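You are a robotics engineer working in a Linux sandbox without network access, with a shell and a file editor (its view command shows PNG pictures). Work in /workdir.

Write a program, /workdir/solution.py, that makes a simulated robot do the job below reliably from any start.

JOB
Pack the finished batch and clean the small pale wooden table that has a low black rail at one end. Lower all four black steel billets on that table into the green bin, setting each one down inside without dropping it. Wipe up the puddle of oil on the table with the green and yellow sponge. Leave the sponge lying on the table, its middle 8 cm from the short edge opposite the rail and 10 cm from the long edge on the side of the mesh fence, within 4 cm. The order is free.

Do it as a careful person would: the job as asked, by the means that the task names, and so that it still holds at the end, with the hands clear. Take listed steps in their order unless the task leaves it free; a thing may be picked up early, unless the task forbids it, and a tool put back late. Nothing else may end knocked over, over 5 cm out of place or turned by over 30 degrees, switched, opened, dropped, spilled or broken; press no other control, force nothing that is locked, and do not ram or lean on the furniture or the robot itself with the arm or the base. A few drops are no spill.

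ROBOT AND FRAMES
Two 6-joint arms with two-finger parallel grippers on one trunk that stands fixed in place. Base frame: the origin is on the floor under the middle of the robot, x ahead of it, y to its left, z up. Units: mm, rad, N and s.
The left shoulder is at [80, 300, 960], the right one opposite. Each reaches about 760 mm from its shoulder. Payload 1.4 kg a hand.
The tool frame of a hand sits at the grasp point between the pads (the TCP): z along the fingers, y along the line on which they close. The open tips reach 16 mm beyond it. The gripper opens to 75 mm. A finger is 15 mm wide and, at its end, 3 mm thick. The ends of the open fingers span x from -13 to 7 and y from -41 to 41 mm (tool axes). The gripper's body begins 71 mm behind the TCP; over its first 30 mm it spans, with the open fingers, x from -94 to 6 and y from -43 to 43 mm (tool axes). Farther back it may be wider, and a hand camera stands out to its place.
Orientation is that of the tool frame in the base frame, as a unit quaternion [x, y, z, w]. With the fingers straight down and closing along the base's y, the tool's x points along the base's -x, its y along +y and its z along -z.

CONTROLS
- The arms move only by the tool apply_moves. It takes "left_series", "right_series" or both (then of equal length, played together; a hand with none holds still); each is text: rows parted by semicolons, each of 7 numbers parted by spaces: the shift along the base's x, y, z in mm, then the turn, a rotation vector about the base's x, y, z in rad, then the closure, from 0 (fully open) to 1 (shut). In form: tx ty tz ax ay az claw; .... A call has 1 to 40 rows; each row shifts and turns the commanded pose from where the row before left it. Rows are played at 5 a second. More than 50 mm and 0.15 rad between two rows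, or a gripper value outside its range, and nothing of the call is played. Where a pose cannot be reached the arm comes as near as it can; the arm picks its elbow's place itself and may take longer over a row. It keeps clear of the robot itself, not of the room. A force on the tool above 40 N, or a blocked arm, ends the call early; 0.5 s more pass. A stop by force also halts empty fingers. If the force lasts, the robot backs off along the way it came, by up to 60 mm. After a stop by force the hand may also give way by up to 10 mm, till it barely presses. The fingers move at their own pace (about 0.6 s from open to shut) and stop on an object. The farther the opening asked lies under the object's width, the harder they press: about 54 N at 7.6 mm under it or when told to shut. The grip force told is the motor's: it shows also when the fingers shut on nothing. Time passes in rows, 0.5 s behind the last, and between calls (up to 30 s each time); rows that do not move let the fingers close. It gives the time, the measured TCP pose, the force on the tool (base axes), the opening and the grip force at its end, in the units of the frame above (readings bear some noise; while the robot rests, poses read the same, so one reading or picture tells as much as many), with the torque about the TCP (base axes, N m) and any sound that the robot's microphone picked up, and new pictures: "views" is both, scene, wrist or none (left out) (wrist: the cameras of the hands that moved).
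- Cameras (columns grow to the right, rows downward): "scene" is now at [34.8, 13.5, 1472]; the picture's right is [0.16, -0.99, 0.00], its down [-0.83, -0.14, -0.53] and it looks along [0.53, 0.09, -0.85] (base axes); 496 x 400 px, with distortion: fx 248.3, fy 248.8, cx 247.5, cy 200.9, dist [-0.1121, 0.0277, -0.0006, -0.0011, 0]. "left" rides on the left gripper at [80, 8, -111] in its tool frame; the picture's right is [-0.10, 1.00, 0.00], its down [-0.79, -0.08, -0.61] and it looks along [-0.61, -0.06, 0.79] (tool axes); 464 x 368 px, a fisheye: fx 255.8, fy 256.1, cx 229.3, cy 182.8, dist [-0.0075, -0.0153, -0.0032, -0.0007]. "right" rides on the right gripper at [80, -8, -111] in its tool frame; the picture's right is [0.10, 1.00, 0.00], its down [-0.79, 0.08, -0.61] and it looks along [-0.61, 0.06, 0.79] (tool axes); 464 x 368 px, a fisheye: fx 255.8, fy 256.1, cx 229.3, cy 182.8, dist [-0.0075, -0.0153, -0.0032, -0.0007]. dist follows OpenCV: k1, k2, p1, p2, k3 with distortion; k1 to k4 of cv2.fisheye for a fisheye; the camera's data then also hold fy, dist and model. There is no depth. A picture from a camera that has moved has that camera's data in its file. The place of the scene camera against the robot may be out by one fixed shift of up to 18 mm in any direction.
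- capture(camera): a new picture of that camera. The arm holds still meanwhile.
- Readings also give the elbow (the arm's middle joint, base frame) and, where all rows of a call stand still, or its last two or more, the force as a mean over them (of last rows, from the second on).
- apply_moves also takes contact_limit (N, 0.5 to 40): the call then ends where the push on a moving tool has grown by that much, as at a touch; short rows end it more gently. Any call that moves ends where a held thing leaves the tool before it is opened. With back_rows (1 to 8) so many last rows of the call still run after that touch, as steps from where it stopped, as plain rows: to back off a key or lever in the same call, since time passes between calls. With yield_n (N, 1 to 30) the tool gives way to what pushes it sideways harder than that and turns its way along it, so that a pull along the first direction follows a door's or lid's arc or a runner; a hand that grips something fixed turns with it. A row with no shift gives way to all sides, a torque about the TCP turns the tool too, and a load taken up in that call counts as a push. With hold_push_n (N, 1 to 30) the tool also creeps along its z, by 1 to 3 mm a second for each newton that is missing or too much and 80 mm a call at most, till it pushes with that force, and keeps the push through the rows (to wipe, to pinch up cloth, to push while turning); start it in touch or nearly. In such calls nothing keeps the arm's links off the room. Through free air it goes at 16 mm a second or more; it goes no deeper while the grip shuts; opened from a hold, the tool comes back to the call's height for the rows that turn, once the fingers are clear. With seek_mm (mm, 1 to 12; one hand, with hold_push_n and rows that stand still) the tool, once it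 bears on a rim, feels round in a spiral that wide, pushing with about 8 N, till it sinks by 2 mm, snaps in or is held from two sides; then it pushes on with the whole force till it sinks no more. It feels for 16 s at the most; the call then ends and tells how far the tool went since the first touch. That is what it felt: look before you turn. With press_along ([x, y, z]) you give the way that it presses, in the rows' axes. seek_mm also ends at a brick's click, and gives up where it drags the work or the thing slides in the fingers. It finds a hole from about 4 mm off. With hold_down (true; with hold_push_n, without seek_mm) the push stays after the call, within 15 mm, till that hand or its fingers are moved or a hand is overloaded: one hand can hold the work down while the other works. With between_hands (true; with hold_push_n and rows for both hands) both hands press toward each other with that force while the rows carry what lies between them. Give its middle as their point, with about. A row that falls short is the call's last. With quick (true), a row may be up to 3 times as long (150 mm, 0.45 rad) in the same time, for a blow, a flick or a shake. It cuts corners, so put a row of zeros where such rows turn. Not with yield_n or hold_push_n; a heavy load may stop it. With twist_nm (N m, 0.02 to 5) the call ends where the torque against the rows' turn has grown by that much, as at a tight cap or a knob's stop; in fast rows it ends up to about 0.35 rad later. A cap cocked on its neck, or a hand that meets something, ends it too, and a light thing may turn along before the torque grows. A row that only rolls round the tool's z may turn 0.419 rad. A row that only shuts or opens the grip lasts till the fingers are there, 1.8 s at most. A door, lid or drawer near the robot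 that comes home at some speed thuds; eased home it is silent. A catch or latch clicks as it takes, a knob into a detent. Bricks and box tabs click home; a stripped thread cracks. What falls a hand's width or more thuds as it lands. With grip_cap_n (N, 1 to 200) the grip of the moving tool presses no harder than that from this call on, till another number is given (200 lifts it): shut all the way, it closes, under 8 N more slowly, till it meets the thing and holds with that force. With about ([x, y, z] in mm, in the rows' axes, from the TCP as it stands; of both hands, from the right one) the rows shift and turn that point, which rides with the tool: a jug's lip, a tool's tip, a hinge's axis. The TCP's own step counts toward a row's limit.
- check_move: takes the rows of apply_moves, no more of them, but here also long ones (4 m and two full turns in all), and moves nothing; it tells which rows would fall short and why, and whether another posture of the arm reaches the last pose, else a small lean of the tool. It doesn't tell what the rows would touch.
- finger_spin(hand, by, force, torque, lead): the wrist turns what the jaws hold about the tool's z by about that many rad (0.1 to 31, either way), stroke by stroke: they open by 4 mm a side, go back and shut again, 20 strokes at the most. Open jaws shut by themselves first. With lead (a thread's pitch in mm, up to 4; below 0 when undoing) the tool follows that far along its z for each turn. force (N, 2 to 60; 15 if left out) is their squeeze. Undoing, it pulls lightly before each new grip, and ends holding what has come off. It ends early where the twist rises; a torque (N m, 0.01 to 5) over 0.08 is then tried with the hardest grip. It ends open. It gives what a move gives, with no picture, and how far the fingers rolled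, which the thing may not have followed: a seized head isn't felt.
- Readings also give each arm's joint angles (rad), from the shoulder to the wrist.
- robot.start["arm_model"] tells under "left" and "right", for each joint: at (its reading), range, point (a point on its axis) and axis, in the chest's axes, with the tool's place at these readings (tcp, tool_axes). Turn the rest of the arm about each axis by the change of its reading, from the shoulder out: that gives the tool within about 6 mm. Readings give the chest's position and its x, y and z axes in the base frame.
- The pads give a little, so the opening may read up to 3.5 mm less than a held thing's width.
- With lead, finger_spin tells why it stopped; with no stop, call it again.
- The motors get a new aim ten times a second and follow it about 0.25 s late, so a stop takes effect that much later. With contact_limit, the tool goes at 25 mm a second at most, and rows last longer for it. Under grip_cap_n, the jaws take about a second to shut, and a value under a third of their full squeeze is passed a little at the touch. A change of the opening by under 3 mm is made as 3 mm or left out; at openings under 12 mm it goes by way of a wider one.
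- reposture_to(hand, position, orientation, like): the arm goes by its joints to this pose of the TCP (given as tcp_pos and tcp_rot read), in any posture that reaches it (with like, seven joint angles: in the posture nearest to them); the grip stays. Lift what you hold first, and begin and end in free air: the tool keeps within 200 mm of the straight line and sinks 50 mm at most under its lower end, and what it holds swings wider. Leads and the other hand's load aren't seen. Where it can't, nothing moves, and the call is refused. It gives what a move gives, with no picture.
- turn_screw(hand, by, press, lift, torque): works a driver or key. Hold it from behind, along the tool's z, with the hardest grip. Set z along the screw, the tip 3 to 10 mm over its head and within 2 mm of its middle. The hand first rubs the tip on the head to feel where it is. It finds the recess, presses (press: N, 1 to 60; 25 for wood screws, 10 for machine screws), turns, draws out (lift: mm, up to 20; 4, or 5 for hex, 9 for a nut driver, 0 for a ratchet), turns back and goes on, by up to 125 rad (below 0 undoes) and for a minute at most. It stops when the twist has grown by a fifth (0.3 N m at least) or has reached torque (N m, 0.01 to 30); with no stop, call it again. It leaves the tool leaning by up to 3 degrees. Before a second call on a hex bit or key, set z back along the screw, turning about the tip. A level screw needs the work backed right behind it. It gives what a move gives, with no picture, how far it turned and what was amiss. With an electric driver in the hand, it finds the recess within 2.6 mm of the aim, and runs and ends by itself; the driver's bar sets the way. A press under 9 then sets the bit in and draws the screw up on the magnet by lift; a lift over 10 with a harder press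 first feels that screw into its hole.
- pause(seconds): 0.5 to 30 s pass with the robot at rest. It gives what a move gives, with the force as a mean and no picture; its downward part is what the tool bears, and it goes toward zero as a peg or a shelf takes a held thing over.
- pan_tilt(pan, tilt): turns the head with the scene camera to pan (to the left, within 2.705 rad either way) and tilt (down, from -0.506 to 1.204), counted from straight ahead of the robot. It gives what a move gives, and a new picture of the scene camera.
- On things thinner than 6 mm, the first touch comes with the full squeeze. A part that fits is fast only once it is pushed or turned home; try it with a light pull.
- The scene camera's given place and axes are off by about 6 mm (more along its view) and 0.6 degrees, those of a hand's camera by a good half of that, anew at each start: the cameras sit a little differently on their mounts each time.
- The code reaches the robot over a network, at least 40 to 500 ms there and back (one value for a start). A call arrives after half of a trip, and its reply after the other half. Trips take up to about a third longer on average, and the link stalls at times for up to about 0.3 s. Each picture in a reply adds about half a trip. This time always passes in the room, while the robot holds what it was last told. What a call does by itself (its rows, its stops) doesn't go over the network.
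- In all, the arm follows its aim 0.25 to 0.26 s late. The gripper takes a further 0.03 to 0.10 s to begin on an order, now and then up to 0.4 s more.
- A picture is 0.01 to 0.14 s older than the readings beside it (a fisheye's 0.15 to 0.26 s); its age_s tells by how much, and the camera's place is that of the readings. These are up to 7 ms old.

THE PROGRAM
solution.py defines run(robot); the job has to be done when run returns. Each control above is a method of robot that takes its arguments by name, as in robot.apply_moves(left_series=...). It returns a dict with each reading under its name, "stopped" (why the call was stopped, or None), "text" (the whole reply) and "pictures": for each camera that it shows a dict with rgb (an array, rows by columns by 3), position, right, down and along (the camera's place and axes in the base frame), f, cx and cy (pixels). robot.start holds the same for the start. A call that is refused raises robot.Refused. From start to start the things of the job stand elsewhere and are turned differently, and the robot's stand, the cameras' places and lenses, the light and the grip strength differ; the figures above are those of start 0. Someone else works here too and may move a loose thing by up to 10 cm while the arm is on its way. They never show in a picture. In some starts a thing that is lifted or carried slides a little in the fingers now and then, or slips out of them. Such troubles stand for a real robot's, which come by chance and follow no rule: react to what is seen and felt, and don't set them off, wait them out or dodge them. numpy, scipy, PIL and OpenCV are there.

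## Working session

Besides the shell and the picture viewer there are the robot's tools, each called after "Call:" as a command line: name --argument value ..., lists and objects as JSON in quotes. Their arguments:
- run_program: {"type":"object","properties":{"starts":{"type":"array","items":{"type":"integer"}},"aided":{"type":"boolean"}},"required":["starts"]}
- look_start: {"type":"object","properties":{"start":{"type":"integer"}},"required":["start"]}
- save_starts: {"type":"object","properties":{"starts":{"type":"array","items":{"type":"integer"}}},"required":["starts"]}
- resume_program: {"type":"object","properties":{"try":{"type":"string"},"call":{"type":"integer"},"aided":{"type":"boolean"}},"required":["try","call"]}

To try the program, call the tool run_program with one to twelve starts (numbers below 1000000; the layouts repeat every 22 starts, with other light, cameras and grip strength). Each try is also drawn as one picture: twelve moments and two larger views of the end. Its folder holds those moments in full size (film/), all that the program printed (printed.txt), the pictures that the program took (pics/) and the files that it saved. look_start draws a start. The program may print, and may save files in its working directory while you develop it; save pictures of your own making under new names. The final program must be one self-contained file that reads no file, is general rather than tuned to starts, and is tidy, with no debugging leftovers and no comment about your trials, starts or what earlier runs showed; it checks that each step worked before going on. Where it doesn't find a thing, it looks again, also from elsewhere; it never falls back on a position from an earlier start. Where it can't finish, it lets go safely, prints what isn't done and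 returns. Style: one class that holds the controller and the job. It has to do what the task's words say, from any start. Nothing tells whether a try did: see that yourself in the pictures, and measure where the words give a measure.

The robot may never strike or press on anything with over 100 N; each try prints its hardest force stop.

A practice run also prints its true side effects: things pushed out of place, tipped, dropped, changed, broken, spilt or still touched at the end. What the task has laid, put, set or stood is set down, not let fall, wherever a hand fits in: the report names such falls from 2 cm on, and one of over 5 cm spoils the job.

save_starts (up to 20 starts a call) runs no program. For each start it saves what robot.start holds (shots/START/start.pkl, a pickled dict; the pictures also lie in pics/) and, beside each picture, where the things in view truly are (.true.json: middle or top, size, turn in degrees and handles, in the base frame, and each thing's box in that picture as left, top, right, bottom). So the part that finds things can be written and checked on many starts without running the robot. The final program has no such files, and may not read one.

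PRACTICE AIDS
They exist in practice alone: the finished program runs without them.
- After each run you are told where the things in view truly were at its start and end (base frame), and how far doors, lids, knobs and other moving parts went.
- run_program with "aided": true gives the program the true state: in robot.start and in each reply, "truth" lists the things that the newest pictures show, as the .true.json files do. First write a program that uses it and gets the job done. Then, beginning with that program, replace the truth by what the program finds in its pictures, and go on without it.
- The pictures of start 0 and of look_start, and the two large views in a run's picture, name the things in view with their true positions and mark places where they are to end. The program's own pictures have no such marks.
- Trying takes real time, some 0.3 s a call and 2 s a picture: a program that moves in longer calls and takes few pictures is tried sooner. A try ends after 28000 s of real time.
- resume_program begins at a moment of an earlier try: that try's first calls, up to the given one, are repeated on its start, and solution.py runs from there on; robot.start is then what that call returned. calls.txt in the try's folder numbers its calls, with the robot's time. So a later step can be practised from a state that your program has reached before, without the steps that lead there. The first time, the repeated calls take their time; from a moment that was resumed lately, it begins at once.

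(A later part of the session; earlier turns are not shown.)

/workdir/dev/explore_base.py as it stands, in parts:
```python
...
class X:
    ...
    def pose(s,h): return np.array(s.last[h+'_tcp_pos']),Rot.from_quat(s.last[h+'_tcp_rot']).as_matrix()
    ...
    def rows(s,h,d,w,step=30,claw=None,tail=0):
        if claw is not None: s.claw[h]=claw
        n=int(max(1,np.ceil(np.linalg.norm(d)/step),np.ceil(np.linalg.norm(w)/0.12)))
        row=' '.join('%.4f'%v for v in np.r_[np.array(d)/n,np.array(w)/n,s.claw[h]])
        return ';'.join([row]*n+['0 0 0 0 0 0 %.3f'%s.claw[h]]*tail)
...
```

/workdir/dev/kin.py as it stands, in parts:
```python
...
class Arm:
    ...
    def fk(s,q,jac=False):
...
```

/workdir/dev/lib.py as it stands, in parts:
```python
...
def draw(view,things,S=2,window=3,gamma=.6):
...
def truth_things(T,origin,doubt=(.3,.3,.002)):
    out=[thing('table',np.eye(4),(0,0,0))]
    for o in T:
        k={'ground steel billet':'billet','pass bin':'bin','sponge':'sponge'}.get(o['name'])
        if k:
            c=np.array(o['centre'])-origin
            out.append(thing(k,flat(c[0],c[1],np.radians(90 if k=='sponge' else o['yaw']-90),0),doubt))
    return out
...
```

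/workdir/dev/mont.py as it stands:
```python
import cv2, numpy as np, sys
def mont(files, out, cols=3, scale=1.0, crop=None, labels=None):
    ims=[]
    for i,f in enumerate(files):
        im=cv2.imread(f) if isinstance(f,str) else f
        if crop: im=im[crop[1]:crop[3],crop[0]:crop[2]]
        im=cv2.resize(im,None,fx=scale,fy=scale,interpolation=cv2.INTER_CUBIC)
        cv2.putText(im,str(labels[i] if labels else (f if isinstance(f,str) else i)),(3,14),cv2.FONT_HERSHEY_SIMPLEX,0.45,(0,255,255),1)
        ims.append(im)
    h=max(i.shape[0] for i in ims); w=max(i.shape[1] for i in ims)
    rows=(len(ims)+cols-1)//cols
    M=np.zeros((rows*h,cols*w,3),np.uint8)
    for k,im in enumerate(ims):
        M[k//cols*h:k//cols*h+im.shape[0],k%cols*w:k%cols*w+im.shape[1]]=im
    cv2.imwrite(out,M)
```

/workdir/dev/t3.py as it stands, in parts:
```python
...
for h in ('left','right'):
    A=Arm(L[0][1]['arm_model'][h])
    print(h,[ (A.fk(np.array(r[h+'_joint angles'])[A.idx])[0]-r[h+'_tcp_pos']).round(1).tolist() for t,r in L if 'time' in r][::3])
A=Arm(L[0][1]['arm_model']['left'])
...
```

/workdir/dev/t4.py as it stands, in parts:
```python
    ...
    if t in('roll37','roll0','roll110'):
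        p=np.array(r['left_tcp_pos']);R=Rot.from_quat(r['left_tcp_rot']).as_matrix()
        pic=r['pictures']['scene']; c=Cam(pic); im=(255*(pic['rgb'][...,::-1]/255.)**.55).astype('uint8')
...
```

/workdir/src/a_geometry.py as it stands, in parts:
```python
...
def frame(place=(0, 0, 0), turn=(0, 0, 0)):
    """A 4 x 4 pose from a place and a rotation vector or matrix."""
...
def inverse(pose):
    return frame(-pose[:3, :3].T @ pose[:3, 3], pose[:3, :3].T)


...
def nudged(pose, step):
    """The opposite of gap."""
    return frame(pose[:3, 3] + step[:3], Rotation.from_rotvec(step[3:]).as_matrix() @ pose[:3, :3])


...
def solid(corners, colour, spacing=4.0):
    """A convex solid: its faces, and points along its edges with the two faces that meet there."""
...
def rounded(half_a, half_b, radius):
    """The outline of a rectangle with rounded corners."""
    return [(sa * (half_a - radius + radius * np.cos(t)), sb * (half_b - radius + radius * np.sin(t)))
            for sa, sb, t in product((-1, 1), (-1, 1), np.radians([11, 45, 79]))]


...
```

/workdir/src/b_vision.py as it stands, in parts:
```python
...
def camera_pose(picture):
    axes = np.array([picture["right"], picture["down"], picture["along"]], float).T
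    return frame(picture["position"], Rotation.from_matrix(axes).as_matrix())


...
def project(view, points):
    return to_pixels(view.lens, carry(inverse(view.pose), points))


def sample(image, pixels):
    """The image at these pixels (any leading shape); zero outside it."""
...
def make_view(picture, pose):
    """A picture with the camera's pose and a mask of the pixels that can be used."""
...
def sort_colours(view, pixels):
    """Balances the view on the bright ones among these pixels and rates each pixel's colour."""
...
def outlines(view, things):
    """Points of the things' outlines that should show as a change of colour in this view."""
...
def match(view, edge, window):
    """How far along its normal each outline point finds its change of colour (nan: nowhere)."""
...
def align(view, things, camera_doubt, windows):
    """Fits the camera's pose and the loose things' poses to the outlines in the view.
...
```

Call:
run_program --starts '[0,2,5]'

```text
start 0: the program ran to its end; ended at 72 s after 29 calls; force stops 0; side effects: sponge was laid on the spill, not wiped over it; picture: runs/005_start0/film.png
truly, at the start (base frame, mm): ground steel billet middle [319.0, -117.0, 736.0], turned 90.0 degrees; pass bin middle [530.0, 80.0, 782.0], turned 90.0 degrees; ground steel billet middle [321.0, -41.0, 736.0], turned 90.0 degrees; ground steel billet middle [316.0, 36.0, 736.0], turned 90.0 degrees; ground steel billet middle [306.0, 143.0, 736.0], turned 90.0 degrees; sponge middle [460.0, -110.0, 736.0]; billet table top [455.0, -12.0, 720.0], turned 90.0 degrees; short T-handle hex key middle [631.0, -458.0, 902.0], turned 125.0 degrees; bent T-handle hex key middle [687.0, -460.0, 872.0], turned 110.0 degrees; crumpled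 white rag middle [608.0, -525.0, 1040.0], its own corners [[645.0, -573.0, 1012.0], [654.0, -511.0, 1016.0], [584.0, -498.0, 1012.0], [573.0, -541.0, 1018.0]], 43% lying open; spare clamp jaw middle [581.0, -472.0, 1141.0], turned 88.0 degrees; long T-handle hex key middle [759.0, -453.0, 827.0], turned 102.0 degrees; spare clamp jaw middle [611.0, -515.0, 1156.0], turned 98.0 degrees
truly, at the end (base frame, mm): ground steel billet middle [319.0, -117.0, 736.0], turned 90.0 degrees; pass bin middle [530.0, 80.0, 782.0], turned 90.0 degrees; ground steel billet middle [321.0, -41.0, 736.0], turned 90.0 degrees; ground steel billet middle [316.0, 36.0, 736.0], turned 90.0 degrees; ground steel billet middle [306.0, 143.0, 736.0], turned 90.0 degrees; sponge middle [460.0, -110.0, 736.0]; billet table top [455.0, -12.0, 720.0], turned 90.0 degrees; short T-handle hex key middle [631.0, -458.0, 902.0], turned 125.0 degrees; spare clamp jaw middle [581.0, -472.0, 1141.0], turned 88.0 degrees; crumpled white rag middle [608.0, -525.0, 1040.0], its own corners [[645.0, -573.0, 1012.0], [654.0, -511.0, 1016.0], [584.0, -498.0, 1012.0], [573.0, -541.0, 1018.0]], 43% lying open; bent T-handle hex key middle [687.0, -460.0, 872.0], turned 110.0 degrees; spare clamp jaw middle [611.0, -515.0, 1156.0], turned 98.0 degrees; spare clamp jaw middle [592.0, -560.0, 1152.0], turned 125.0 degrees; long T-handle hex key middle [759.0, -453.0, 827.0], turned 102.0 degrees
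1, 0.319, 0.0, 1.634, 1.183, 1.581, 0.068] None
 go [ 380 -220  930] t 38.6 right [ 379.  -221.7  924. ] rv [-0.2  0.7  0.3] F [3.6, -0.4, -1.1] T [0.04, -0.03, 0.09] op 74.9 0.1 q [0.213, 0.41, 0.0, 1.553, 1.19, 1.571, 0.208] None
view go [ 330 -117  900] t 40.8 right [ 331.5 -116.1  905.4] rv [ 0.2 -0.1  0.1] F [3.6, 2.1, 0.2] T [0.0, 0.03, 0.02] op 74.9 0.0 q [0.527, 0.384, 0.0, 1.663, 1.089, 1.567, 0.525] None
view go [ 320 -117  810] t 43.2 right [ 320.6 -116.5  811.5] rv [  0.6 -10.6  -0.2] F [1.5, 2.0, -0.1] T [-0.02, 0.04, 0.05] op 74.9 0.0 q [0.588, 0.365, 0.0, 2.086, 0.532, 1.665, 0.585] None
view go [320 -40 810] t 45.4 right [316.9 -41.6 810.5] rv [ -0.1 -19.9  -0.1] F [-1.6, -2.1, -0.3] T [0.01, 0.01, 0.05] op 74.9 0.0 q [0.82, 0.433, 0.0, 1.993, 0.475, 1.824, 0.792] None
view go [400 -20 950] t 48.2 right [401.8 -17.7 947.8] rv [-0.3 -5.7 -0.5] F [-6.4, -3.6, -3.6] T [-0.03, -0.08, 0.0] op 74.9 0.2 q [0.654, 0.817, 0.0, 0.792, 1.457, 1.637, 0.66] None
view go [480  50 920] t 50.6 right [483.9  51.5 931.5] rv [  3.6 -25.7   9.5] F [-6.1, -5.2, 0.5] T [0.09, -0.03, -0.03] op 74.9 0.2 q [0.717, 1.089, 0.0, 0.372, 1.276, 1.78, 0.506] None
view go [540  60 920] t 52.0 right [476.7  39.4 884.7] rv [ -0.8 -20.   15. ] F [-13.9, -11.7, -6.2] T [-0.05, 0.06, -0.07] op 74.9 0.0 q [0.712, 1.189, 0.0, 0.347, 1.319, 1.77, 0.419] None
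view go [480 -60 900] t 55.4 right [493.  -48.4 935.2] rv [ 15.7 -16.3  73.2] F [-7.0, -3.4, -2.4] T [-0.01, -0.04, -0.02] op 74.9 0.1 q [0.49, 0.929, 0.0, 0.642, 1.342, 1.281, -0.768] None
view go [ 460 -110  820] t 58.0 right [ 458.9 -111.4  812.2] rv [ 16.  -13.5  88.7] F [0.9, 1.2, -0.3] T [-0.06, 0.05, -0.1] op 74.9 0.1 q [0.412, 0.747, 0.0, 1.456, 0.827, 1.26, -1.134] None
view go [ 560 -100  820] t 61.9 right [563.2 -97.2 829.9] rv [  3.6 -23.4  20.8] F [-11.2, -5.3, -0.2] T [0.03, -0.09, 0.02] op 74.9 0.1 q [0.387, 0.972, 0.0, 1.002, 0.757, 1.592, 0.017] None
view go [ 470 -110  830] t 65.1 right [ 469.5 -112.6  819.5] rv [ -3.1  -8.6 -30.3] F [7.5, 2.9, -1.6] T [0.01, -0.02, 0.01] op 74.9 0.1 q [0.401, 0.831, 0.0, 1.278, 0.949, 1.705, 0.925] None
view go [ 460 -110  850] t 67.9 right [ 458.6 -109.2  850.5] rv [ -0.5  -0.6 -69.6] F [2.5, 2.4, -1.3] T [-0.04, -0.04, 0.05] op 74.9 0.1 q [0.351, 0.733, 0.0, 1.337, 1.073, 1.583, 1.569] None
 go [ 380 -280  930] t 71.3 right [ 383.5 -277.4  931.5] rv [ 0.3  0.7 -0.6] F [0.8, -0.1, 0.0] T [0.07, -0.03, -0.1] op 74.9 0.2 q [0.058, 0.391, 0.0, 1.55, 1.211, 1.564, 0.066] None

start 2: the program ran to its end; ended at 54 s after 29 calls; force stops 0; side effects: sponge was laid on the spill, not wiped over it; picture: runs/005_start2/film.png
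truly, at the start (base frame, mm): ground steel billet middle [319.0, -117.0, 736.0], turned 90.0 degrees; pass bin middle [530.0, 80.0, 782.0], turned 90.0 degrees; ground steel billet middle [321.0, -41.0, 736.0], turned 90.0 degrees; ground steel billet middle [316.0, 36.0, 736.0], turned 90.0 degrees; ground steel billet middle [306.0, 143.0, 736.0], turned 90.0 degrees; sponge middle [460.0, -110.0, 736.0]; billet table top [455.0, -12.0, 720.0], turned 90.0 degrees
truly, at the end (base frame, mm): ground steel billet middle [319.0, -117.0, 736.0], turned 90.0 degrees; pass bin middle [530.0, 80.0, 782.0], turned 90.0 degrees; ground steel billet middle [321.0, -41.0, 736.0], turned 90.0 degrees; ground steel billet middle [315.0, 6.0, 736.0], turned 92.0 degrees; ground steel billet middle [306.0, 143.0, 736.0], turned 90.0 degrees; sponge middle [460.0, -110.0, 736.0]; billet table top [455.0, -12.0, 720.0], turned 90.0 degrees; short T-handle hex key middle [631.0, -458.0, 902.0], turned 125.0 degrees; spare clamp jaw middle [581.0, -472.0, 1141.0], turned 88.0 degrees; crumpled white rag middle [608.0, -525.0, 1040.0], its own corners [[645.0, -573.0, 1012.0], [654.0, -511.0, 1016.0], [584.0, -498.0, 1012.0], [573.0, -541.0, 1018.0]], 43% lying open; bent T-handle hex key middle [687.0, -460.0, 872.0], turned 110.0 degrees; spare clamp jaw middle [611.0, -515.0, 1156.0], turned 98.0 degrees; spare clamp jaw middle [592.0, -560.0, 1152.0], turned 125.0 degrees; long T-handle hex key middle [759.0, -453.0, 827.0], turned 102.0 degrees
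q [0.059, 0.323, 0.0, 1.623, 1.197, 1.578, 0.066] None
 go [ 380 -220  930] t 28.5 right [ 376.4 -216.1  929.7] rv [ 0.   0.1 -0.1] F [-0.4, 1.4, -0.3] T [0.04, 0.05, -0.08] op 75.0 0.0 q [0.229, 0.391, 0.0, 1.555, 1.197, 1.569, 0.229] None
view go [ 330 -117  900] t 30.3 right [ 331.6 -120.2  898.5] rv [0.2 0.5 0.2] F [2.8, 1.5, 0.1] T [0.03, 0.08, 0.06] op 75.0 0.0 q [0.515, 0.394, 0.0, 1.679, 1.073, 1.564, 0.511] None
view go [ 320 -117  810] t 31.9 right [ 322.3 -118.3  812.1] rv [  0.  -10.1   0. ] F [1.7, 0.7, -0.5] T [0.03, 0.02, 0.01] op 75.0 0.2 q [0.581, 0.374, 0.0, 2.07, 0.55, 1.667, 0.572] None
view go [320 -40 810] t 33.5 right [316.2 -42.3 812.5] rv [ -0.1 -19.7   0.1] F [-1.5, -3.2, 0.5] T [0.02, 0.04, 0.05] op 75.0 0.1 q [0.819, 0.426, 0.0, 1.995, 0.483, 1.822, 0.787] None
view go [400 -20 950] t 35.8 right [403.9 -19.6 944.8] rv [-0.2 -5.8 -0.2] F [-6.7, -4.8, -4.4] T [0.04, -0.09, -0.04] op 75.0 0.0 q [0.649, 0.808, 0.0, 0.82, 1.435, 1.635, 0.651] None
view go [480  50 920] t 37.6 right [479.1  52.1 919. ] rv [  2.3 -24.    9.5] F [-2.7, -3.0, -0.4] T [0.11, -0.07, -0.07] op 75.0 0.1 q [0.724, 1.147, 0.0, 0.304, 1.325, 1.784, 0.518] None
view go [540  60 920] t 38.6 right [483.2  51.4 905.6] rv [  2.  -23.5  13.1] F [0.0, 0.2, -1.7] T [-0.03, 0.02, -0.04] op 75.0 0.1 q [0.719, 1.185, 0.0, 0.283, 1.314, 1.77, 0.452] None
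view go [480 -60 900] t 41.6 right [484.7 -57.4 915.3] rv [ 12.  -14.2  74.1] F [3.8, 3.7, 2.3] T [-0.03, 0.02, -0.04] op 75.0 0.1 q [0.504, 0.86, 0.0, 0.841, 1.236, 1.346, -0.777] None
view go [ 460 -110  820] t 43.5 right [ 459.7 -110.   816.1] rv [ 15.8 -14.6  88.7] F [5.1, 3.0, -1.3] T [-0.03, -0.01, -0.03] op 75.0 0.0 q [0.414, 0.731, 0.0, 1.468, 0.815, 1.257, -1.133] None
view go [ 560 -100  820] t 46.7 right [559.3 -97.4 830.9] rv [  3.8 -23.1  20.5] F [-6.6, -3.0, -0.1] T [0.05, -0.06, 0.03] op 75.0 0.0 q [0.389, 0.956, 0.0, 1.028, 0.752, 1.588, 0.023] None
view go [ 470 -110  830] t 49.3 right [ 469.5 -114.4  821.1] rv [ -3.2  -8.7 -30. ] F [5.3, 2.4, -1.3] T [0.03, 0.06, 0.02] op 75.0 0.0 q [0.398, 0.827, 0.0, 1.276, 0.955, 1.707, 0.916] None
view go [ 460 -110  850] t 51.5 right [ 460.5 -110.3  848.4] rv [ -0.5  -0.4 -69.6] F [1.0, 0.6, -1.2] T [0.01, -0.02, 0.03] op 75.0 0.1 q [0.346, 0.742, 0.0, 1.33, 1.072, 1.58, 1.564] None
 go [ 380 -280  930] t 54.4 right [ 381.9 -279.6  933.6] rv [ 0.2  0.2 -0.9] F [-0.2, 1.4, -0.4] T [-0.07, -0.05, -0.07] op 75.0 0.0 q [0.052, 0.377, 0.0, 1.56, 1.208, 1.566, 0.068] None

start 5: the program ran to its end; ended at 54 s after 29 calls; force stops 0; side effects: sponge was laid on the spill, not wiped over it; picture: runs/005_start5/film.png
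truly, at the start (base frame, mm): ground steel billet middle [319.0, -117.0, 736.0], turned 90.0 degrees; pass bin middle [530.0, 80.0, 782.0], turned 90.0 degrees; ground steel billet middle [321.0, -41.0, 736.0], turned 90.0 degrees; ground steel billet middle [316.0, 36.0, 736.0], turned 90.0 degrees; ground steel billet middle [306.0, 143.0, 736.0], turned 90.0 degrees; sponge middle [460.0, -110.0, 736.0]; billet table top [455.0, -12.0, 720.0], turned 90.0 degrees; short T-handle hex key middle [631.0, -458.0, 902.0], turned 125.0 degrees; bent T-handle hex key middle [687.0, -460.0, 872.0], turned 110.0 degrees; crumpled white rag middle [608.0, -525.0, 1040.0], its own corners [[645.0, -573.0, 1012.0], [654.0, -511.0, 1016.0], [584.0, -498.0, 1012.0], [573.0, -541.0, 1018.0]], 43% lying open; spare clamp jaw middle [581.0, -472.0, 1141.0], turned 88.0 degrees; long T-handle hex key middle [759.0, -453.0, 827.0], turned 102.0 degrees; spare clamp jaw middle [611.0, -515.0, 1156.0], turned 98.0 degrees; spare clamp jaw middle [592.0, -560.0, 1152.0], turned 125.0 degrees
truly, at the end (base frame, mm): ground steel billet middle [319.0, -117.0, 736.0], turned 90.0 degrees; pass bin middle [530.0, 80.0, 782.0], turned 90.0 degrees; ground steel billet middle [321.0, -41.0, 736.0], turned 90.0 degrees; ground steel billet middle [316.0, 36.0, 736.0], turned 90.0 degrees; ground steel billet middle [306.0, 143.0, 736.0], turned 90.0 degrees; sponge middle [460.0, -110.0, 736.0]; billet table top [455.0, -12.0, 720.0], turned 90.0 degrees; short T-handle hex key middle [631.0, -458.0, 902.0], turned 125.0 degrees; spare clamp jaw middle [581.0, -472.0, 1141.0], turned 88.0 degrees; crumpled white rag middle [608.0, -525.0, 1040.0], its own corners [[645.0, -573.0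, 1012.0], [654.0, -511.0, 1016.0], [584.0, -498.0, 1012.0], [573.0, -541.0, 1018.0]], 43% lying open; bent T-handle hex key middle [687.0, -460.0, 872.0], turned 110.0 degrees; spare clamp jaw middle [611.0, -515.0, 1156.0], turned 98.0 degrees; spare clamp jaw middle [592.0, -560.0, 1152.0], turned 125.0 degrees; long T-handle hex key middle [759.0, -453.0, 827.0], turned 102.0 degrees
0 q [0.07, 0.33, 0.0, 1.62, 1.18, 1.576, 0.072] None
 go [ 380 -220  930] t 28.4 right [ 376.6 -220.9  924.9] rv [-0.3  0.9  0.3] F [0.0, -0.1, -2.6] T [0.07, -0.01, 0.06] op 75.0 0.0 q [0.218, 0.403, 0.0, 1.56, 1.194, 1.573, 0.213] None
view go [ 330 -117  900] t 30.2 right [ 331.1 -118.8  903.6] rv [ 0.3 -0.5 -0.3] F [4.8, 1.9, 1.1] T [0.01, 0.03, 0.02] op 75.0 0.1 q [0.52, 0.374, 0.0, 1.684, 1.073, 1.569, 0.527] None
view go [ 320 -117  810] t 32.0 right [ 322.5 -112.4  816.2] rv [  0.5 -10.8   0. ] F [0.3, -0.3, 2.1] T [0.03, 0.02, 0.03] op 75.0 0.0 q [0.595, 0.363, 0.0, 2.065, 0.552, 1.669, 0.588] None
view go [320 -40 810] t 33.5 right [318.  -44.6 806.1] rv [ -0.5 -19.5   0.1] F [-1.4, -3.0, 0.7] T [-0.01, 0.08, 0.03] op 75.0 0.0 q [0.812, 0.443, 0.0, 1.998, 0.464, 1.82, 0.78] None
view go [400 -20 950] t 35.7 right [404.8 -13.7 953.6] rv [ 0.5 -6.3 -0.1] F [-6.3, -3.2, -2.6] T [0.08, -0.13, 0.01] op 75.0 0.0 q [0.654, 0.831, 0.0, 0.742, 1.475, 1.63, 0.654] None
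view go [480  50 920] t 37.5 right [477.3  46.  917.4] rv [  2.1 -23.9   9.2] F [-2.6, -2.8, 0.7] T [0.05, 0.02, -0.04] op 75.0 0.1 q [0.717, 1.038, 0.0, 0.522, 1.216, 1.784, 0.517] None
view go [540  60 920] t 38.5 right [498.4  52.5 920.9] rv [  4.2 -27.1  16.8] F [-7.6, -5.9, -1.3] T [0.05, -0.09, -0.04] op 75.0 0.1 q [0.703, 1.108, 0.0, 0.391, 1.199, 1.751, 0.361] None
view go [480 -60 900] t 41.2 right [479.4 -61.1 887.4] rv [  8.9 -11.4  74.8] F [6.2, 3.4, 0.9] T [-0.02, -0.02, -0.05] op 75.0 0.0 q [0.524, 0.867, 0.0, 0.937, 1.171, 1.403, -0.777] None
view go [ 460 -110  820] t 42.8 right [ 457.9 -109.2  821.3] rv [ 16.  -15.6  88.7] F [5.2, 2.8, -0.7] T [0.0, 0.0, -0.06] op 75.0 0.0 q [0.414, 0.705, 0.0, 1.492, 0.801, 1.248, -1.131] None
view go [ 560 -100  820] t 46.0 right [ 563.3 -100.7  832. ] rv [  3.7 -23.1  20.5] F [-8.2, -2.9, -0.2] T [0.05, -0.06, 0.03] op 75.0 0.0 q [0.38, 0.972, 0.0, 0.991, 0.775, 1.587, 0.012] None
view go [ 470 -110  830] t 48.6 right [ 471.4 -112.8  820.1] rv [ -2.8  -8.9 -29.9] F [4.4, 1.8, -1.3] T [-0.01, 0.0, 0.03] op 75.0 0.0 q [0.398, 0.829, 0.0, 1.278, 0.942, 1.702, 0.916] None
view go [ 460 -110  850] t 50.7 right [ 459.7 -108.1  850. ] rv [ -0.7  -0.4 -69.9] F [3.3, 2.2, -0.8] T [-0.01, -0.03, 0.03] op 75.0 0.1 q [0.353, 0.742, 0.0, 1.323, 1.08, 1.583, 1.573] None
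 go [ 380 -280  930] t 53.5 right [ 380.2 -281.5  932.4] rv [ 0.1  0.8 -0.7] F [6.9, 1.4, 0.7] T [-0.07, -0.01, -0.07] op 75.0 0.1 q [0.049, 0.38, 0.0, 1.562, 1.213, 1.567, 0.061] None
```

```bash
cd /workdir; cat > dev/t6.py <<'E'
exec(open('/workdir/dev/lib.py').read())
from scipy.spatial import cKDTree
T=json.load(open('shots/0/pics/000_scene.true.json'))['things']
P=dict(x0=247,x1=717,y0=-185,y1=165,railh=20, bxn=-117.5,bxf=117.5,byb=72,byt=73,bz=125,wall=4,front=65,bxnt=-117.5,
       ln=-49.5,lf=47,side=16.5,rad=6,tap=.7,tapl=10, sl=45,sw=30,sh=32,sy=24,sr=8)
def build(P):
    p=Record(**P); z=p.bz
    def wall(s): return solid([(x,s*(y-k),h) for h,y,xs in((0,p.byb,(p.bxn,p.bxf)),(z,p.byt,(p.bxnt,p.bxf))) for x in xs for k in(0,p.wall)],GREEN)
    SHAPES['table']=[box((p.x0,p.x1),(p.y0,p.y1),(-.5,0),PALE),box((p.x1,p.x1+12),(p.y0,p.y1),(-.5,p.railh),DARK)]
    SHAPES['bin']=[box((p.bxn,p.bxf),(-p.byb,p.byb),(0,7),GREEN),wall(1),wall(-1),
        solid([(x+k,s*y,h) for h,y,x in((0,p.byb,p.bxn),(z,p.byt,p.bxnt)) for s in(-1,1) for k in(0,p.wall)],GREEN),
        box((p.bxf-p.wall,p.bxf),(-p.byb,p.byb),(0,p.front),GREEN)]
    SHAPES['billet']=[solid([(e,k*a,16.5+k*b) for a,b in rounded(p.side,p.side,p.rad) for e,k in((p.ln,p.tap),(p.ln+p.tapl,1),(p.lf,1))],DARK)]
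    sp=rounded(p.sl,p.sw,p.sr)
    SHAPES['sponge']=[solid([(a,b,h) for a,b in sp for h in(0,p.sy)],YELLOW),solid([(a,b,h) for a,b in sp for h in(p.sy,p.sh)],GREEN)]
    return truth_things(T,np.array([0,0,720.]),(0,0,0))
V=[]
th=build(P)
for s in (0,5):
  for t,r in pickle.load(open(f'runs/005_start{s}/log.pkl','rb')):
    if t!='view': continue
    (c,p),=r['pictures'].items()
    v=make_view(p,frame((0,0,-720))@camera_pose(p))
    m=np.zeros_like(v.clear); cv2.fillPoly(m,[np.array([(163,138),(178,150),(178,262),(285,262),(285,150),(297,136),(400,255),(390,368),(80,368),(68,255)])],1); v.clear[m>0]=0
    g=np.array([(x,y,0) for x in np.arange(257,700,15) for y in np.arange(-175,160,15)])
    sort_colours(v,project(v,g)); align(v,th,np.diag([15,15,15,.06,.06,.06])**2,(40,25,14,8,4,3,3)); V.append(v)
keys=list(P); H={k:(.03 if k=='tap' else .5) for k in keys}
def resid(v,e,pts,key):
    d,i=cKDTree(np.c_[e.pixel,e.normal*8,e.owner*100+e.inner*1000]).query(key)
    return np.where(d<8,((pts-e.pixel[i])*e.normal[i]).sum(1),np.nan)
for it in range(5):
    th=build(P); alts=[build(dict(P,**{k:P[k]+H[k]})) for k in keys]
    A=np.eye(len(keys))*np.array([1/H[k]**2 for k in keys])*.3; b=np.zeros(len(keys)); tot=[]
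    for v in V:
        align(v,th,np.diag([15,15,15,.06,.06,.06])**2,(4,4))
        e=outlines(v,th); m=match(v,e,4); ok=~np.isnan(m); pts=(e.pixel+m[:,None]*e.normal)[ok]
        key=np.c_[pts,e.normal[ok]*8,e.owner[ok]*100+e.inner[ok]*1000]; r=resid(v,e,pts,key)
        Js=np.stack([(resid(v,outlines(v,a),pts,key)-r)/H[k] for a,k in zip(alts,keys)],1)
        Jc=[]
        for k in range(6):
            d=np.zeros(6); d[k]=.3 if k<3 else .002; vv=Record(**vars(v)); vv.pose=nudged(v.pose,d); Jc.append((resid(vv,outlines(vv,th),pts,key)-r)/d[k])
        J=np.c_[Js,np.array(Jc).T]; good=np.isfinite(J).all(1)&np.isfinite(r); J=J[good]; r=r[good]
        w=e.weight[ok][good]/(1+(r/.8)**2); N=J.T@(w[:,None]*J); g=J.T@(w*r); n=len(keys)
        K=N[:n,n:]@np.linalg.inv(N[n:,n:]+np.diag([1e-2]*3+[300]*3)); A+=N[:n,:n]-K@N[n:,:n]; b+=g[:n]-K@g[n:]; tot.append(np.median(abs(r)))
    d=-np.linalg.solve(A,b)
    for k,x in zip(keys,d): P[k]=round(float(P[k]+x),2)
    print(np.mean(tot).round(3),P if it>2 else '',flush=True)
th=build(P)
mont([draw(V[i],th,S=1.4) for i in (1,6,9,11,14,20)],'dev/m0.png',cols=3)
E
time python3 dev/t6.py
```

```text
0.587 
0.431 
0.351 
0.324 {'x0': 244.11, 'x1': 719.13, 'y0': -185.52, 'y1': 163.03, 'railh': 19.86, 'bxn': -113.34, 'bxf': 118.04, 'byb': 70.61, 'byt': 74.69, 'bz': 124.84, 'wall': 8.95, 'front': 67.43, 'bxnt': -114.48, 'ln': -49.13, 'lf': 47.03, 'side': 16.04, 'rad': 5.68, 'tap': 0.61, 'tapl': 11.49, 'sl': 46.68, 'sw': 31.91, 'sh': 29.91, 'sy': 24.8, 'sr': 7.59}
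0.315 {'x0': 244.08, 'x1': 719.25, 'y0': -185.55, 'y1': 163.03, 'railh': 19.8, 'bxn': -113.28, 'bxf': 117.54, 'byb': 70.56, 'byt': 74.74, 'bz': 124.79, 'wall': 9.25, 'front': 67.87, 'bxnt': -114.39, 'ln': -49.14, 'lf': 47.02, 'side': 16.04, 'rad': 5.69, 'tap': 0.61, 'tapl': 11.59, 'sl': 46.73, 'sw': 31.95, 'sh': 29.85, 'sy': 24.83, 'sr': 7.56}
real	1m8.213s
user	1m7.572s
sys	0m0.704s
```

View /workdir/dev/m0.png

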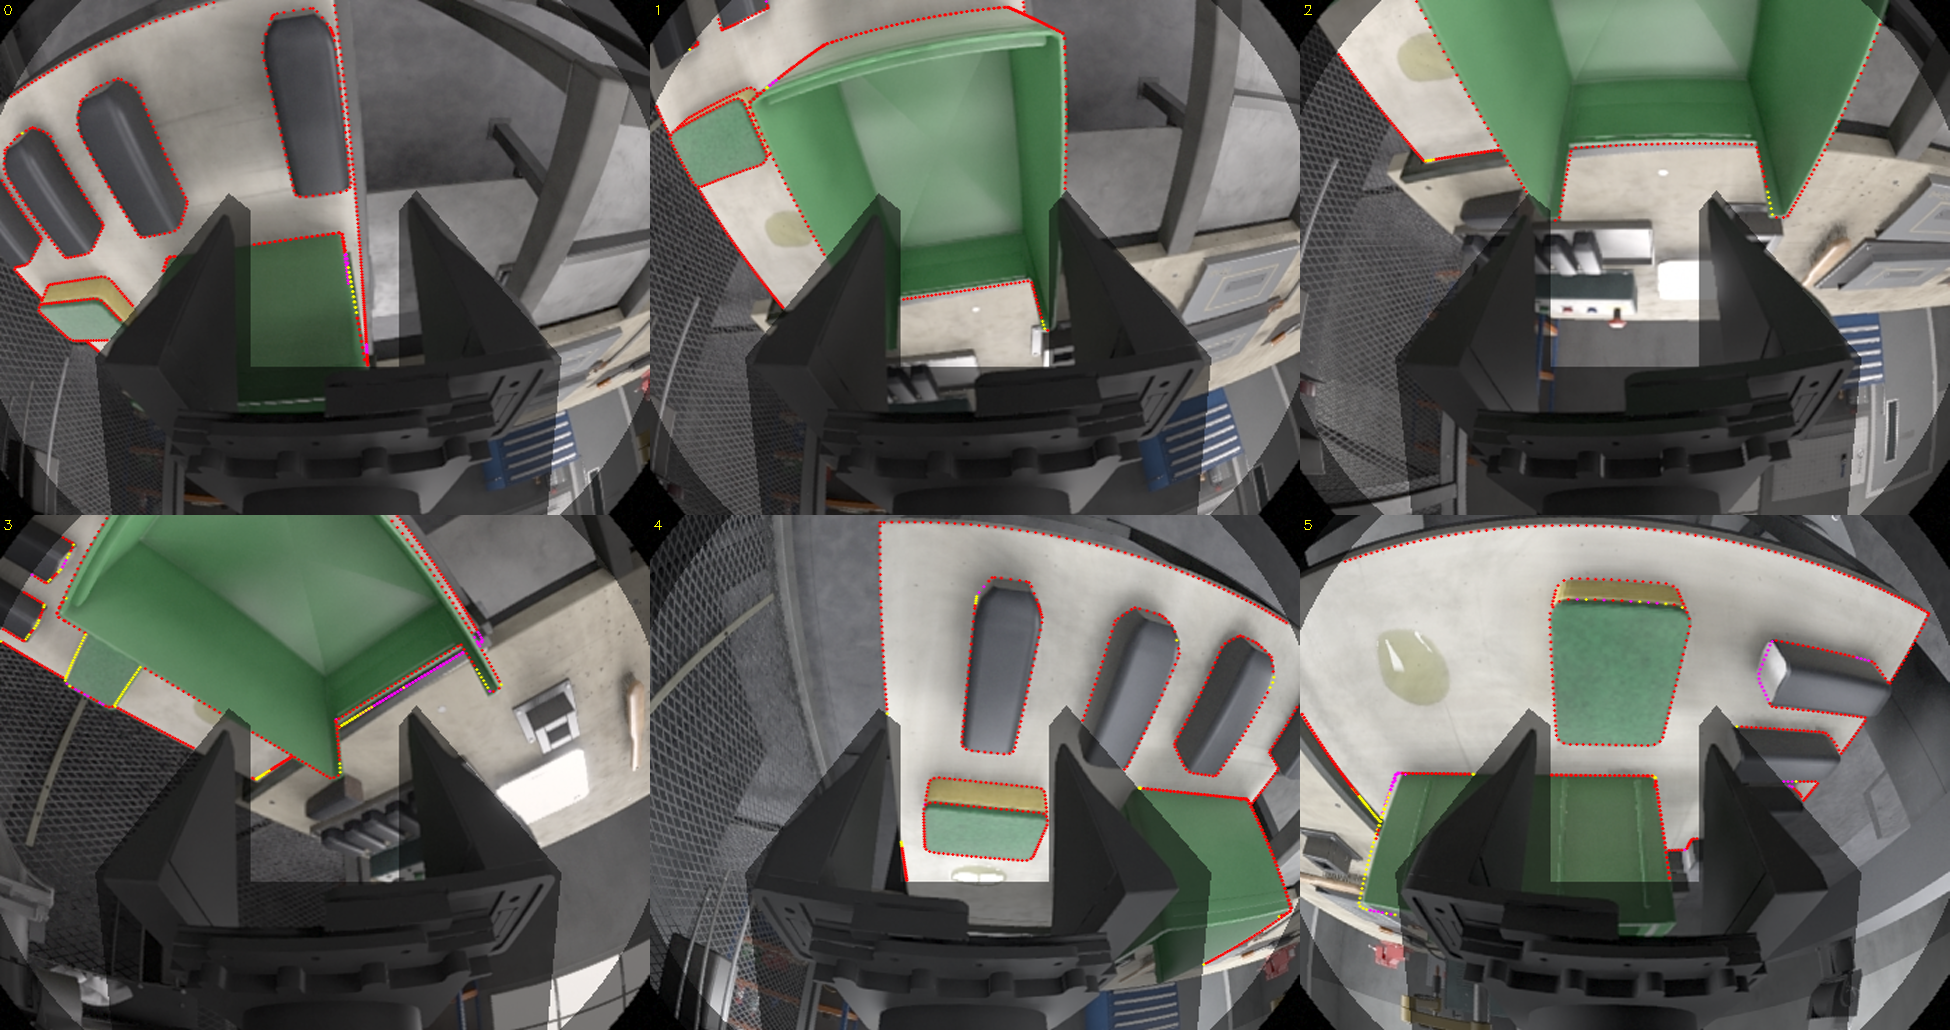

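```bash
cd /workdir; cat > dev/t7.py <<'E'
src=open('/workdir/dev/t6.py').read()
exec(src[:src.index('V=[]')])
P={'x0': 244.08, 'x1': 719.25, 'y0': -185.55, 'y1': 163.03, 'railh': 19.8, 'bxn': -113.28, 'bxf': 117.54, 'byb': 70.56, 'byt': 74.74, 'bz': 124.79, 'wall': 9.25, 'front': 67.87, 'bxnt': -114.39, 'ln': -49.14, 'lf': 47.02, 'side': 16.04, 'rad': 5.69, 'tap': 0.61, 'tapl': 11.59, 'sl': 46.73, 'sw': 31.95, 'sh': 29.85, 'sy': 24.83, 'sr': 7.56}
from kin import Arm
out={}
for s in (0,2,5):
  L=pickle.load(open(f'runs/005_start{s}/log.pkl','rb')); V=[]
  for t,r in L:
    if t!='view': continue
    (c,p),=r['pictures'].items(); th=build(P)
    v=make_view(p,frame((0,0,-720))@camera_pose(p)); read=v.pose
    m=np.zeros_like(v.clear); cv2.fillPoly(m,[np.array([(163,138),(178,150),(178,262),(285,262),(285,150),(297,136),(400,255),(390,368),(80,368),(68,255)])],1); v.clear[m>0]=0
    g=np.array([(x,y,0) for x in np.arange(257,700,15) for y in np.arange(-175,160,15)])
    sort_colours(v,project(v,g)); C=align(v,th,np.diag([15,15,15,.06,.06,.06])**2,(40,25,14,8,4,3,3))
    tcp=frame((0,0,-720))@frame(r[c+'_tcp_pos'],Rot.from_quat(r[c+'_tcp_rot']).as_matrix()) if (Rot:=Rotation) else 0
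    true=v.pose@inverse(read)@tcp; g=gap(tcp,true)
    if s!=2: print(s,c,tcp[:3,3],'err',g[:3],np.degrees(g[3:]),'sd',np.sqrt(np.diag(C))[:3],round(th[0].seen,2))
    V.append((c,v,read,C[:6,:6],np.array(r[c+'_joint angles'])))
  out[s]=V
  for h in('left','right'):
    A=Arm(L[0][1]['arm_model'][h]); rows=[];ys=[]
    for c,v,read,C,q in V:
        if c!=h: continue
        p,R,J=A.fk(q[A.idx],True); d=read[:3,3]+(0,0,720)-p
        J[:3]+=np.cross(J[3:].T,d).T
        M=np.zeros((6,6)); M[:3,:3]=read[:3,:3]; M[3:,3:]=read[:3,:3]
        rows.append(np.c_[J*.03,M*[3,3,3,.006,.006,.006]]); ys.append(gap(read,v.pose))
    W=np.array([1,1,1,200,200,200.]); Jf=np.vstack([r*W[:,None] for r in rows]); y=np.concatenate([a*W for a in ys])
    x=np.linalg.solve(Jf.T@Jf+np.eye(12)*2,Jf.T@y); res=(y-Jf@x).reshape(-1,6)/W
    print(s,h,'offs deg',np.degrees(x[:6]*.03),'mount',x[6:9]*3,'res',res[:,:3].std(0),np.degrees(res[:,3:].std(0)))
ims=[]
for i,z in ((5,7),(6,7),(12,7),(6,125),(12,125),(5,125)):
    v=out[0][i][1]; X,Y=np.meshgrid(np.arange(130,-130,-.5),np.arange(85,-85,-.5),indexing='ij')
    o=sample(v.rgb,project(v,np.stack([X+530,Y+80,0*X+z],-1)))[...,::-1]; o=(255*(o/255)**.7).astype('uint8').copy()
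    for k in range(-120,130,10): cv2.line(o,(170-(6 if k%50 else 14),(130-k)*2),(170+(6 if k%50 else 14),(130-k)*2),(0,0,255))
    for k in range(-80,90,10): cv2.line(o,((85-k)*2,260-(6 if k%50 else 14)),((85-k)*2,260+(6 if k%50 else 14)),(0,0,255))
    ims.append(o)
mont(ims,'dev/m0.png',cols=6)
E
python3 dev/t7.py | awk 'NR<=26 || /offs/'
```

```text
0 left [330.9 139.  188.1] err [ 5.   4.1 -0.8] [ 2.4 -0.8 -2.5] sd [1.  0.5 0.6] 0.99
0 left [323.2 137.7  92.4] err [5.9 4.6 0.5] [ 2.6 -0.7 -2.2] sd [0.5 0.3 0.4] 0.99
0 left [316.5  32.9  87.3] err [6.5 5.5 1.1] [ 3.  -1.2 -1.9] sd [0.4 0.3 0.4] 0.91
0 left [343.3 -58.4 180.6] err [ 7.9  4.  -1.4] [ 2.9 -1.5 -2.3] sd [0.5 0.6 0.4] 0.93
0 left [ 329.  -114.3  103.3] err [ 6.4  5.  -1.3] [ 3.2 -2.  -1.9] sd [0.4 0.3 0.3] 1.0
0 left [398.4  22.6 229.2] err [3.4 1.8 0.2] [ 3.  -1.5 -2.5] sd [0.6 0.6 0.5] 1.0
0 left [475.1 100.3 180.5] err [3.  1.6 1.6] [ 3.2 -0.8 -2.5] sd [0.6 0.4 0.4] 1.0
0 left [476.1  56.7 177.6] err [-18.1   5.    0.1] [ 3.3 -4.6  1.7] sd [1.  0.5 0.6] 0.79
0 left [557.1  74.7 208.8] err [-3.1 -0.5  1.2] [ 3.5 -1.3 -1.7] sd [1.  0.5 0.5] 0.94
0 left [585.4  62.4 170.9] err [-0.2  0.  -0.2] [ 3.7 -0.7 -1.5] sd [0.9 0.4 0.3] 0.92
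0 left [543.   78.6 221. ] err [-9.7 -0.4 -0.1] [ 4.  -4.  -1.1] sd [1.3 0.7 0.7] 0.81
0 left [538.6  83.7 209.7] err [ 3.6 -0.6 -7.2] [ 3.4 -0.1 -2.1] sd [0.7 0.4 0.4] 0.55
0 left [483.2  80.3 227.3] err [3.3 2.7 0. ] [ 3.2 -0.6 -2.3] sd [0.9 0.4 0.5] 0.98
0 right [ 331.5 -116.1  185.4] err [ -1.9 -10.2  -0.2] [-2.7  1.9 -0.2] sd [0.9 0.7 0.6] 1.0
0 right [ 320.6 -116.5   91.5] err [ -2.  -11.7  -1.1] [-3.   1.9 -0.5] sd [0.4 0.3 0.4] 0.98
0 right [316.9 -41.6  90.5] err [  0.5 -14.6  -2.5] [-3.3  1.1 -0.4] sd [0.3 0.3 0.3] 0.97
0 right [401.8 -17.7 227.8] err [ -3.4 -11.4  -1. ] [-2.9  1.3 -0.1] sd [0.7 1.  0.4] 1.0
0 right [483.9  51.5 211.5] err [-17.3 -26.1 -38.4] [-7.2  6.3 -1. ] sd [0.5 0.3 0.3] 0.67
0 right [476.7  39.4 164.7] err [ -8.3 -16.2   3.4] [-1.9  0.6 -1.4] sd [0.5 0.6 0.3] 0.76
0 right [493.  -48.4 215.2] err [ -1.7 -13.4  -1.4] [-3.9  2.2 -0.6] sd [0.7 0.7 0.6] 0.57
0 right [ 458.9 -111.4   92.2] err [  1.6 -10.   -3.1] [-3.5  2.8 -0.3] sd [0.3 0.4 0.5] 0.93
0 right [563.2 -97.2 109.9] err [-4.9 -7.7 -6.8] [-1.8  2.8 -0.5] sd [0.4 0.4 0.6] 0.87
0 right [ 469.5 -112.6   99.5] err [-4.2 -5.7 -1.4] [-2.1  2.6 -0.4] sd [0.4 0.6 0.3] 0.88
0 right [ 458.6 -109.2  130.5] err [-1.9 -1.3 -1. ] [-2.1  2.2  0. ] sd [0.5 0.8 0.4] 0.87
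0 left offs deg [ 0.7  0.2 -0.9  1.7  2.6 -1.7] mount [-1.7 -1.5  3.7] res [8.7 2.  2.2] [0.4 1.3 1. ]
0 right offs deg [-0.   2.5 -3.6  4.5  1.9  0. ] mount [-3.8 -2.  -3.2] res [2.4 2.9 6.6] [1.3 1.4 0.3]
2 left offs deg [ 0.6 -0.7  0.8 -0.8  0.9  3.1] mount [1.3 1.  0.2] res [2.3 1.2 1.8] [0.2 0.6 0.2]
2 right offs deg [-1.   3.6 -4.6  6.   0.4 -1.3] mount [-0.2 -3.9  6.3] res [3.2 3.8 3.7] [0.8 0.9 0.2]
5 left offs deg [-0.8  0.9 -0.4  1.5 -1.2  2.9] mount [3.6 2.8 6.8] res [2.8 2.7 3.3] [0.3 0.4 0.3]
5 right offs deg [-0.6  2.1 -3.4  4.7  1.  -0.6] mount [-3.9 -2.6 -3.8] res [1.7 4.8 2. ] [0.4 0.5 0.2]
```

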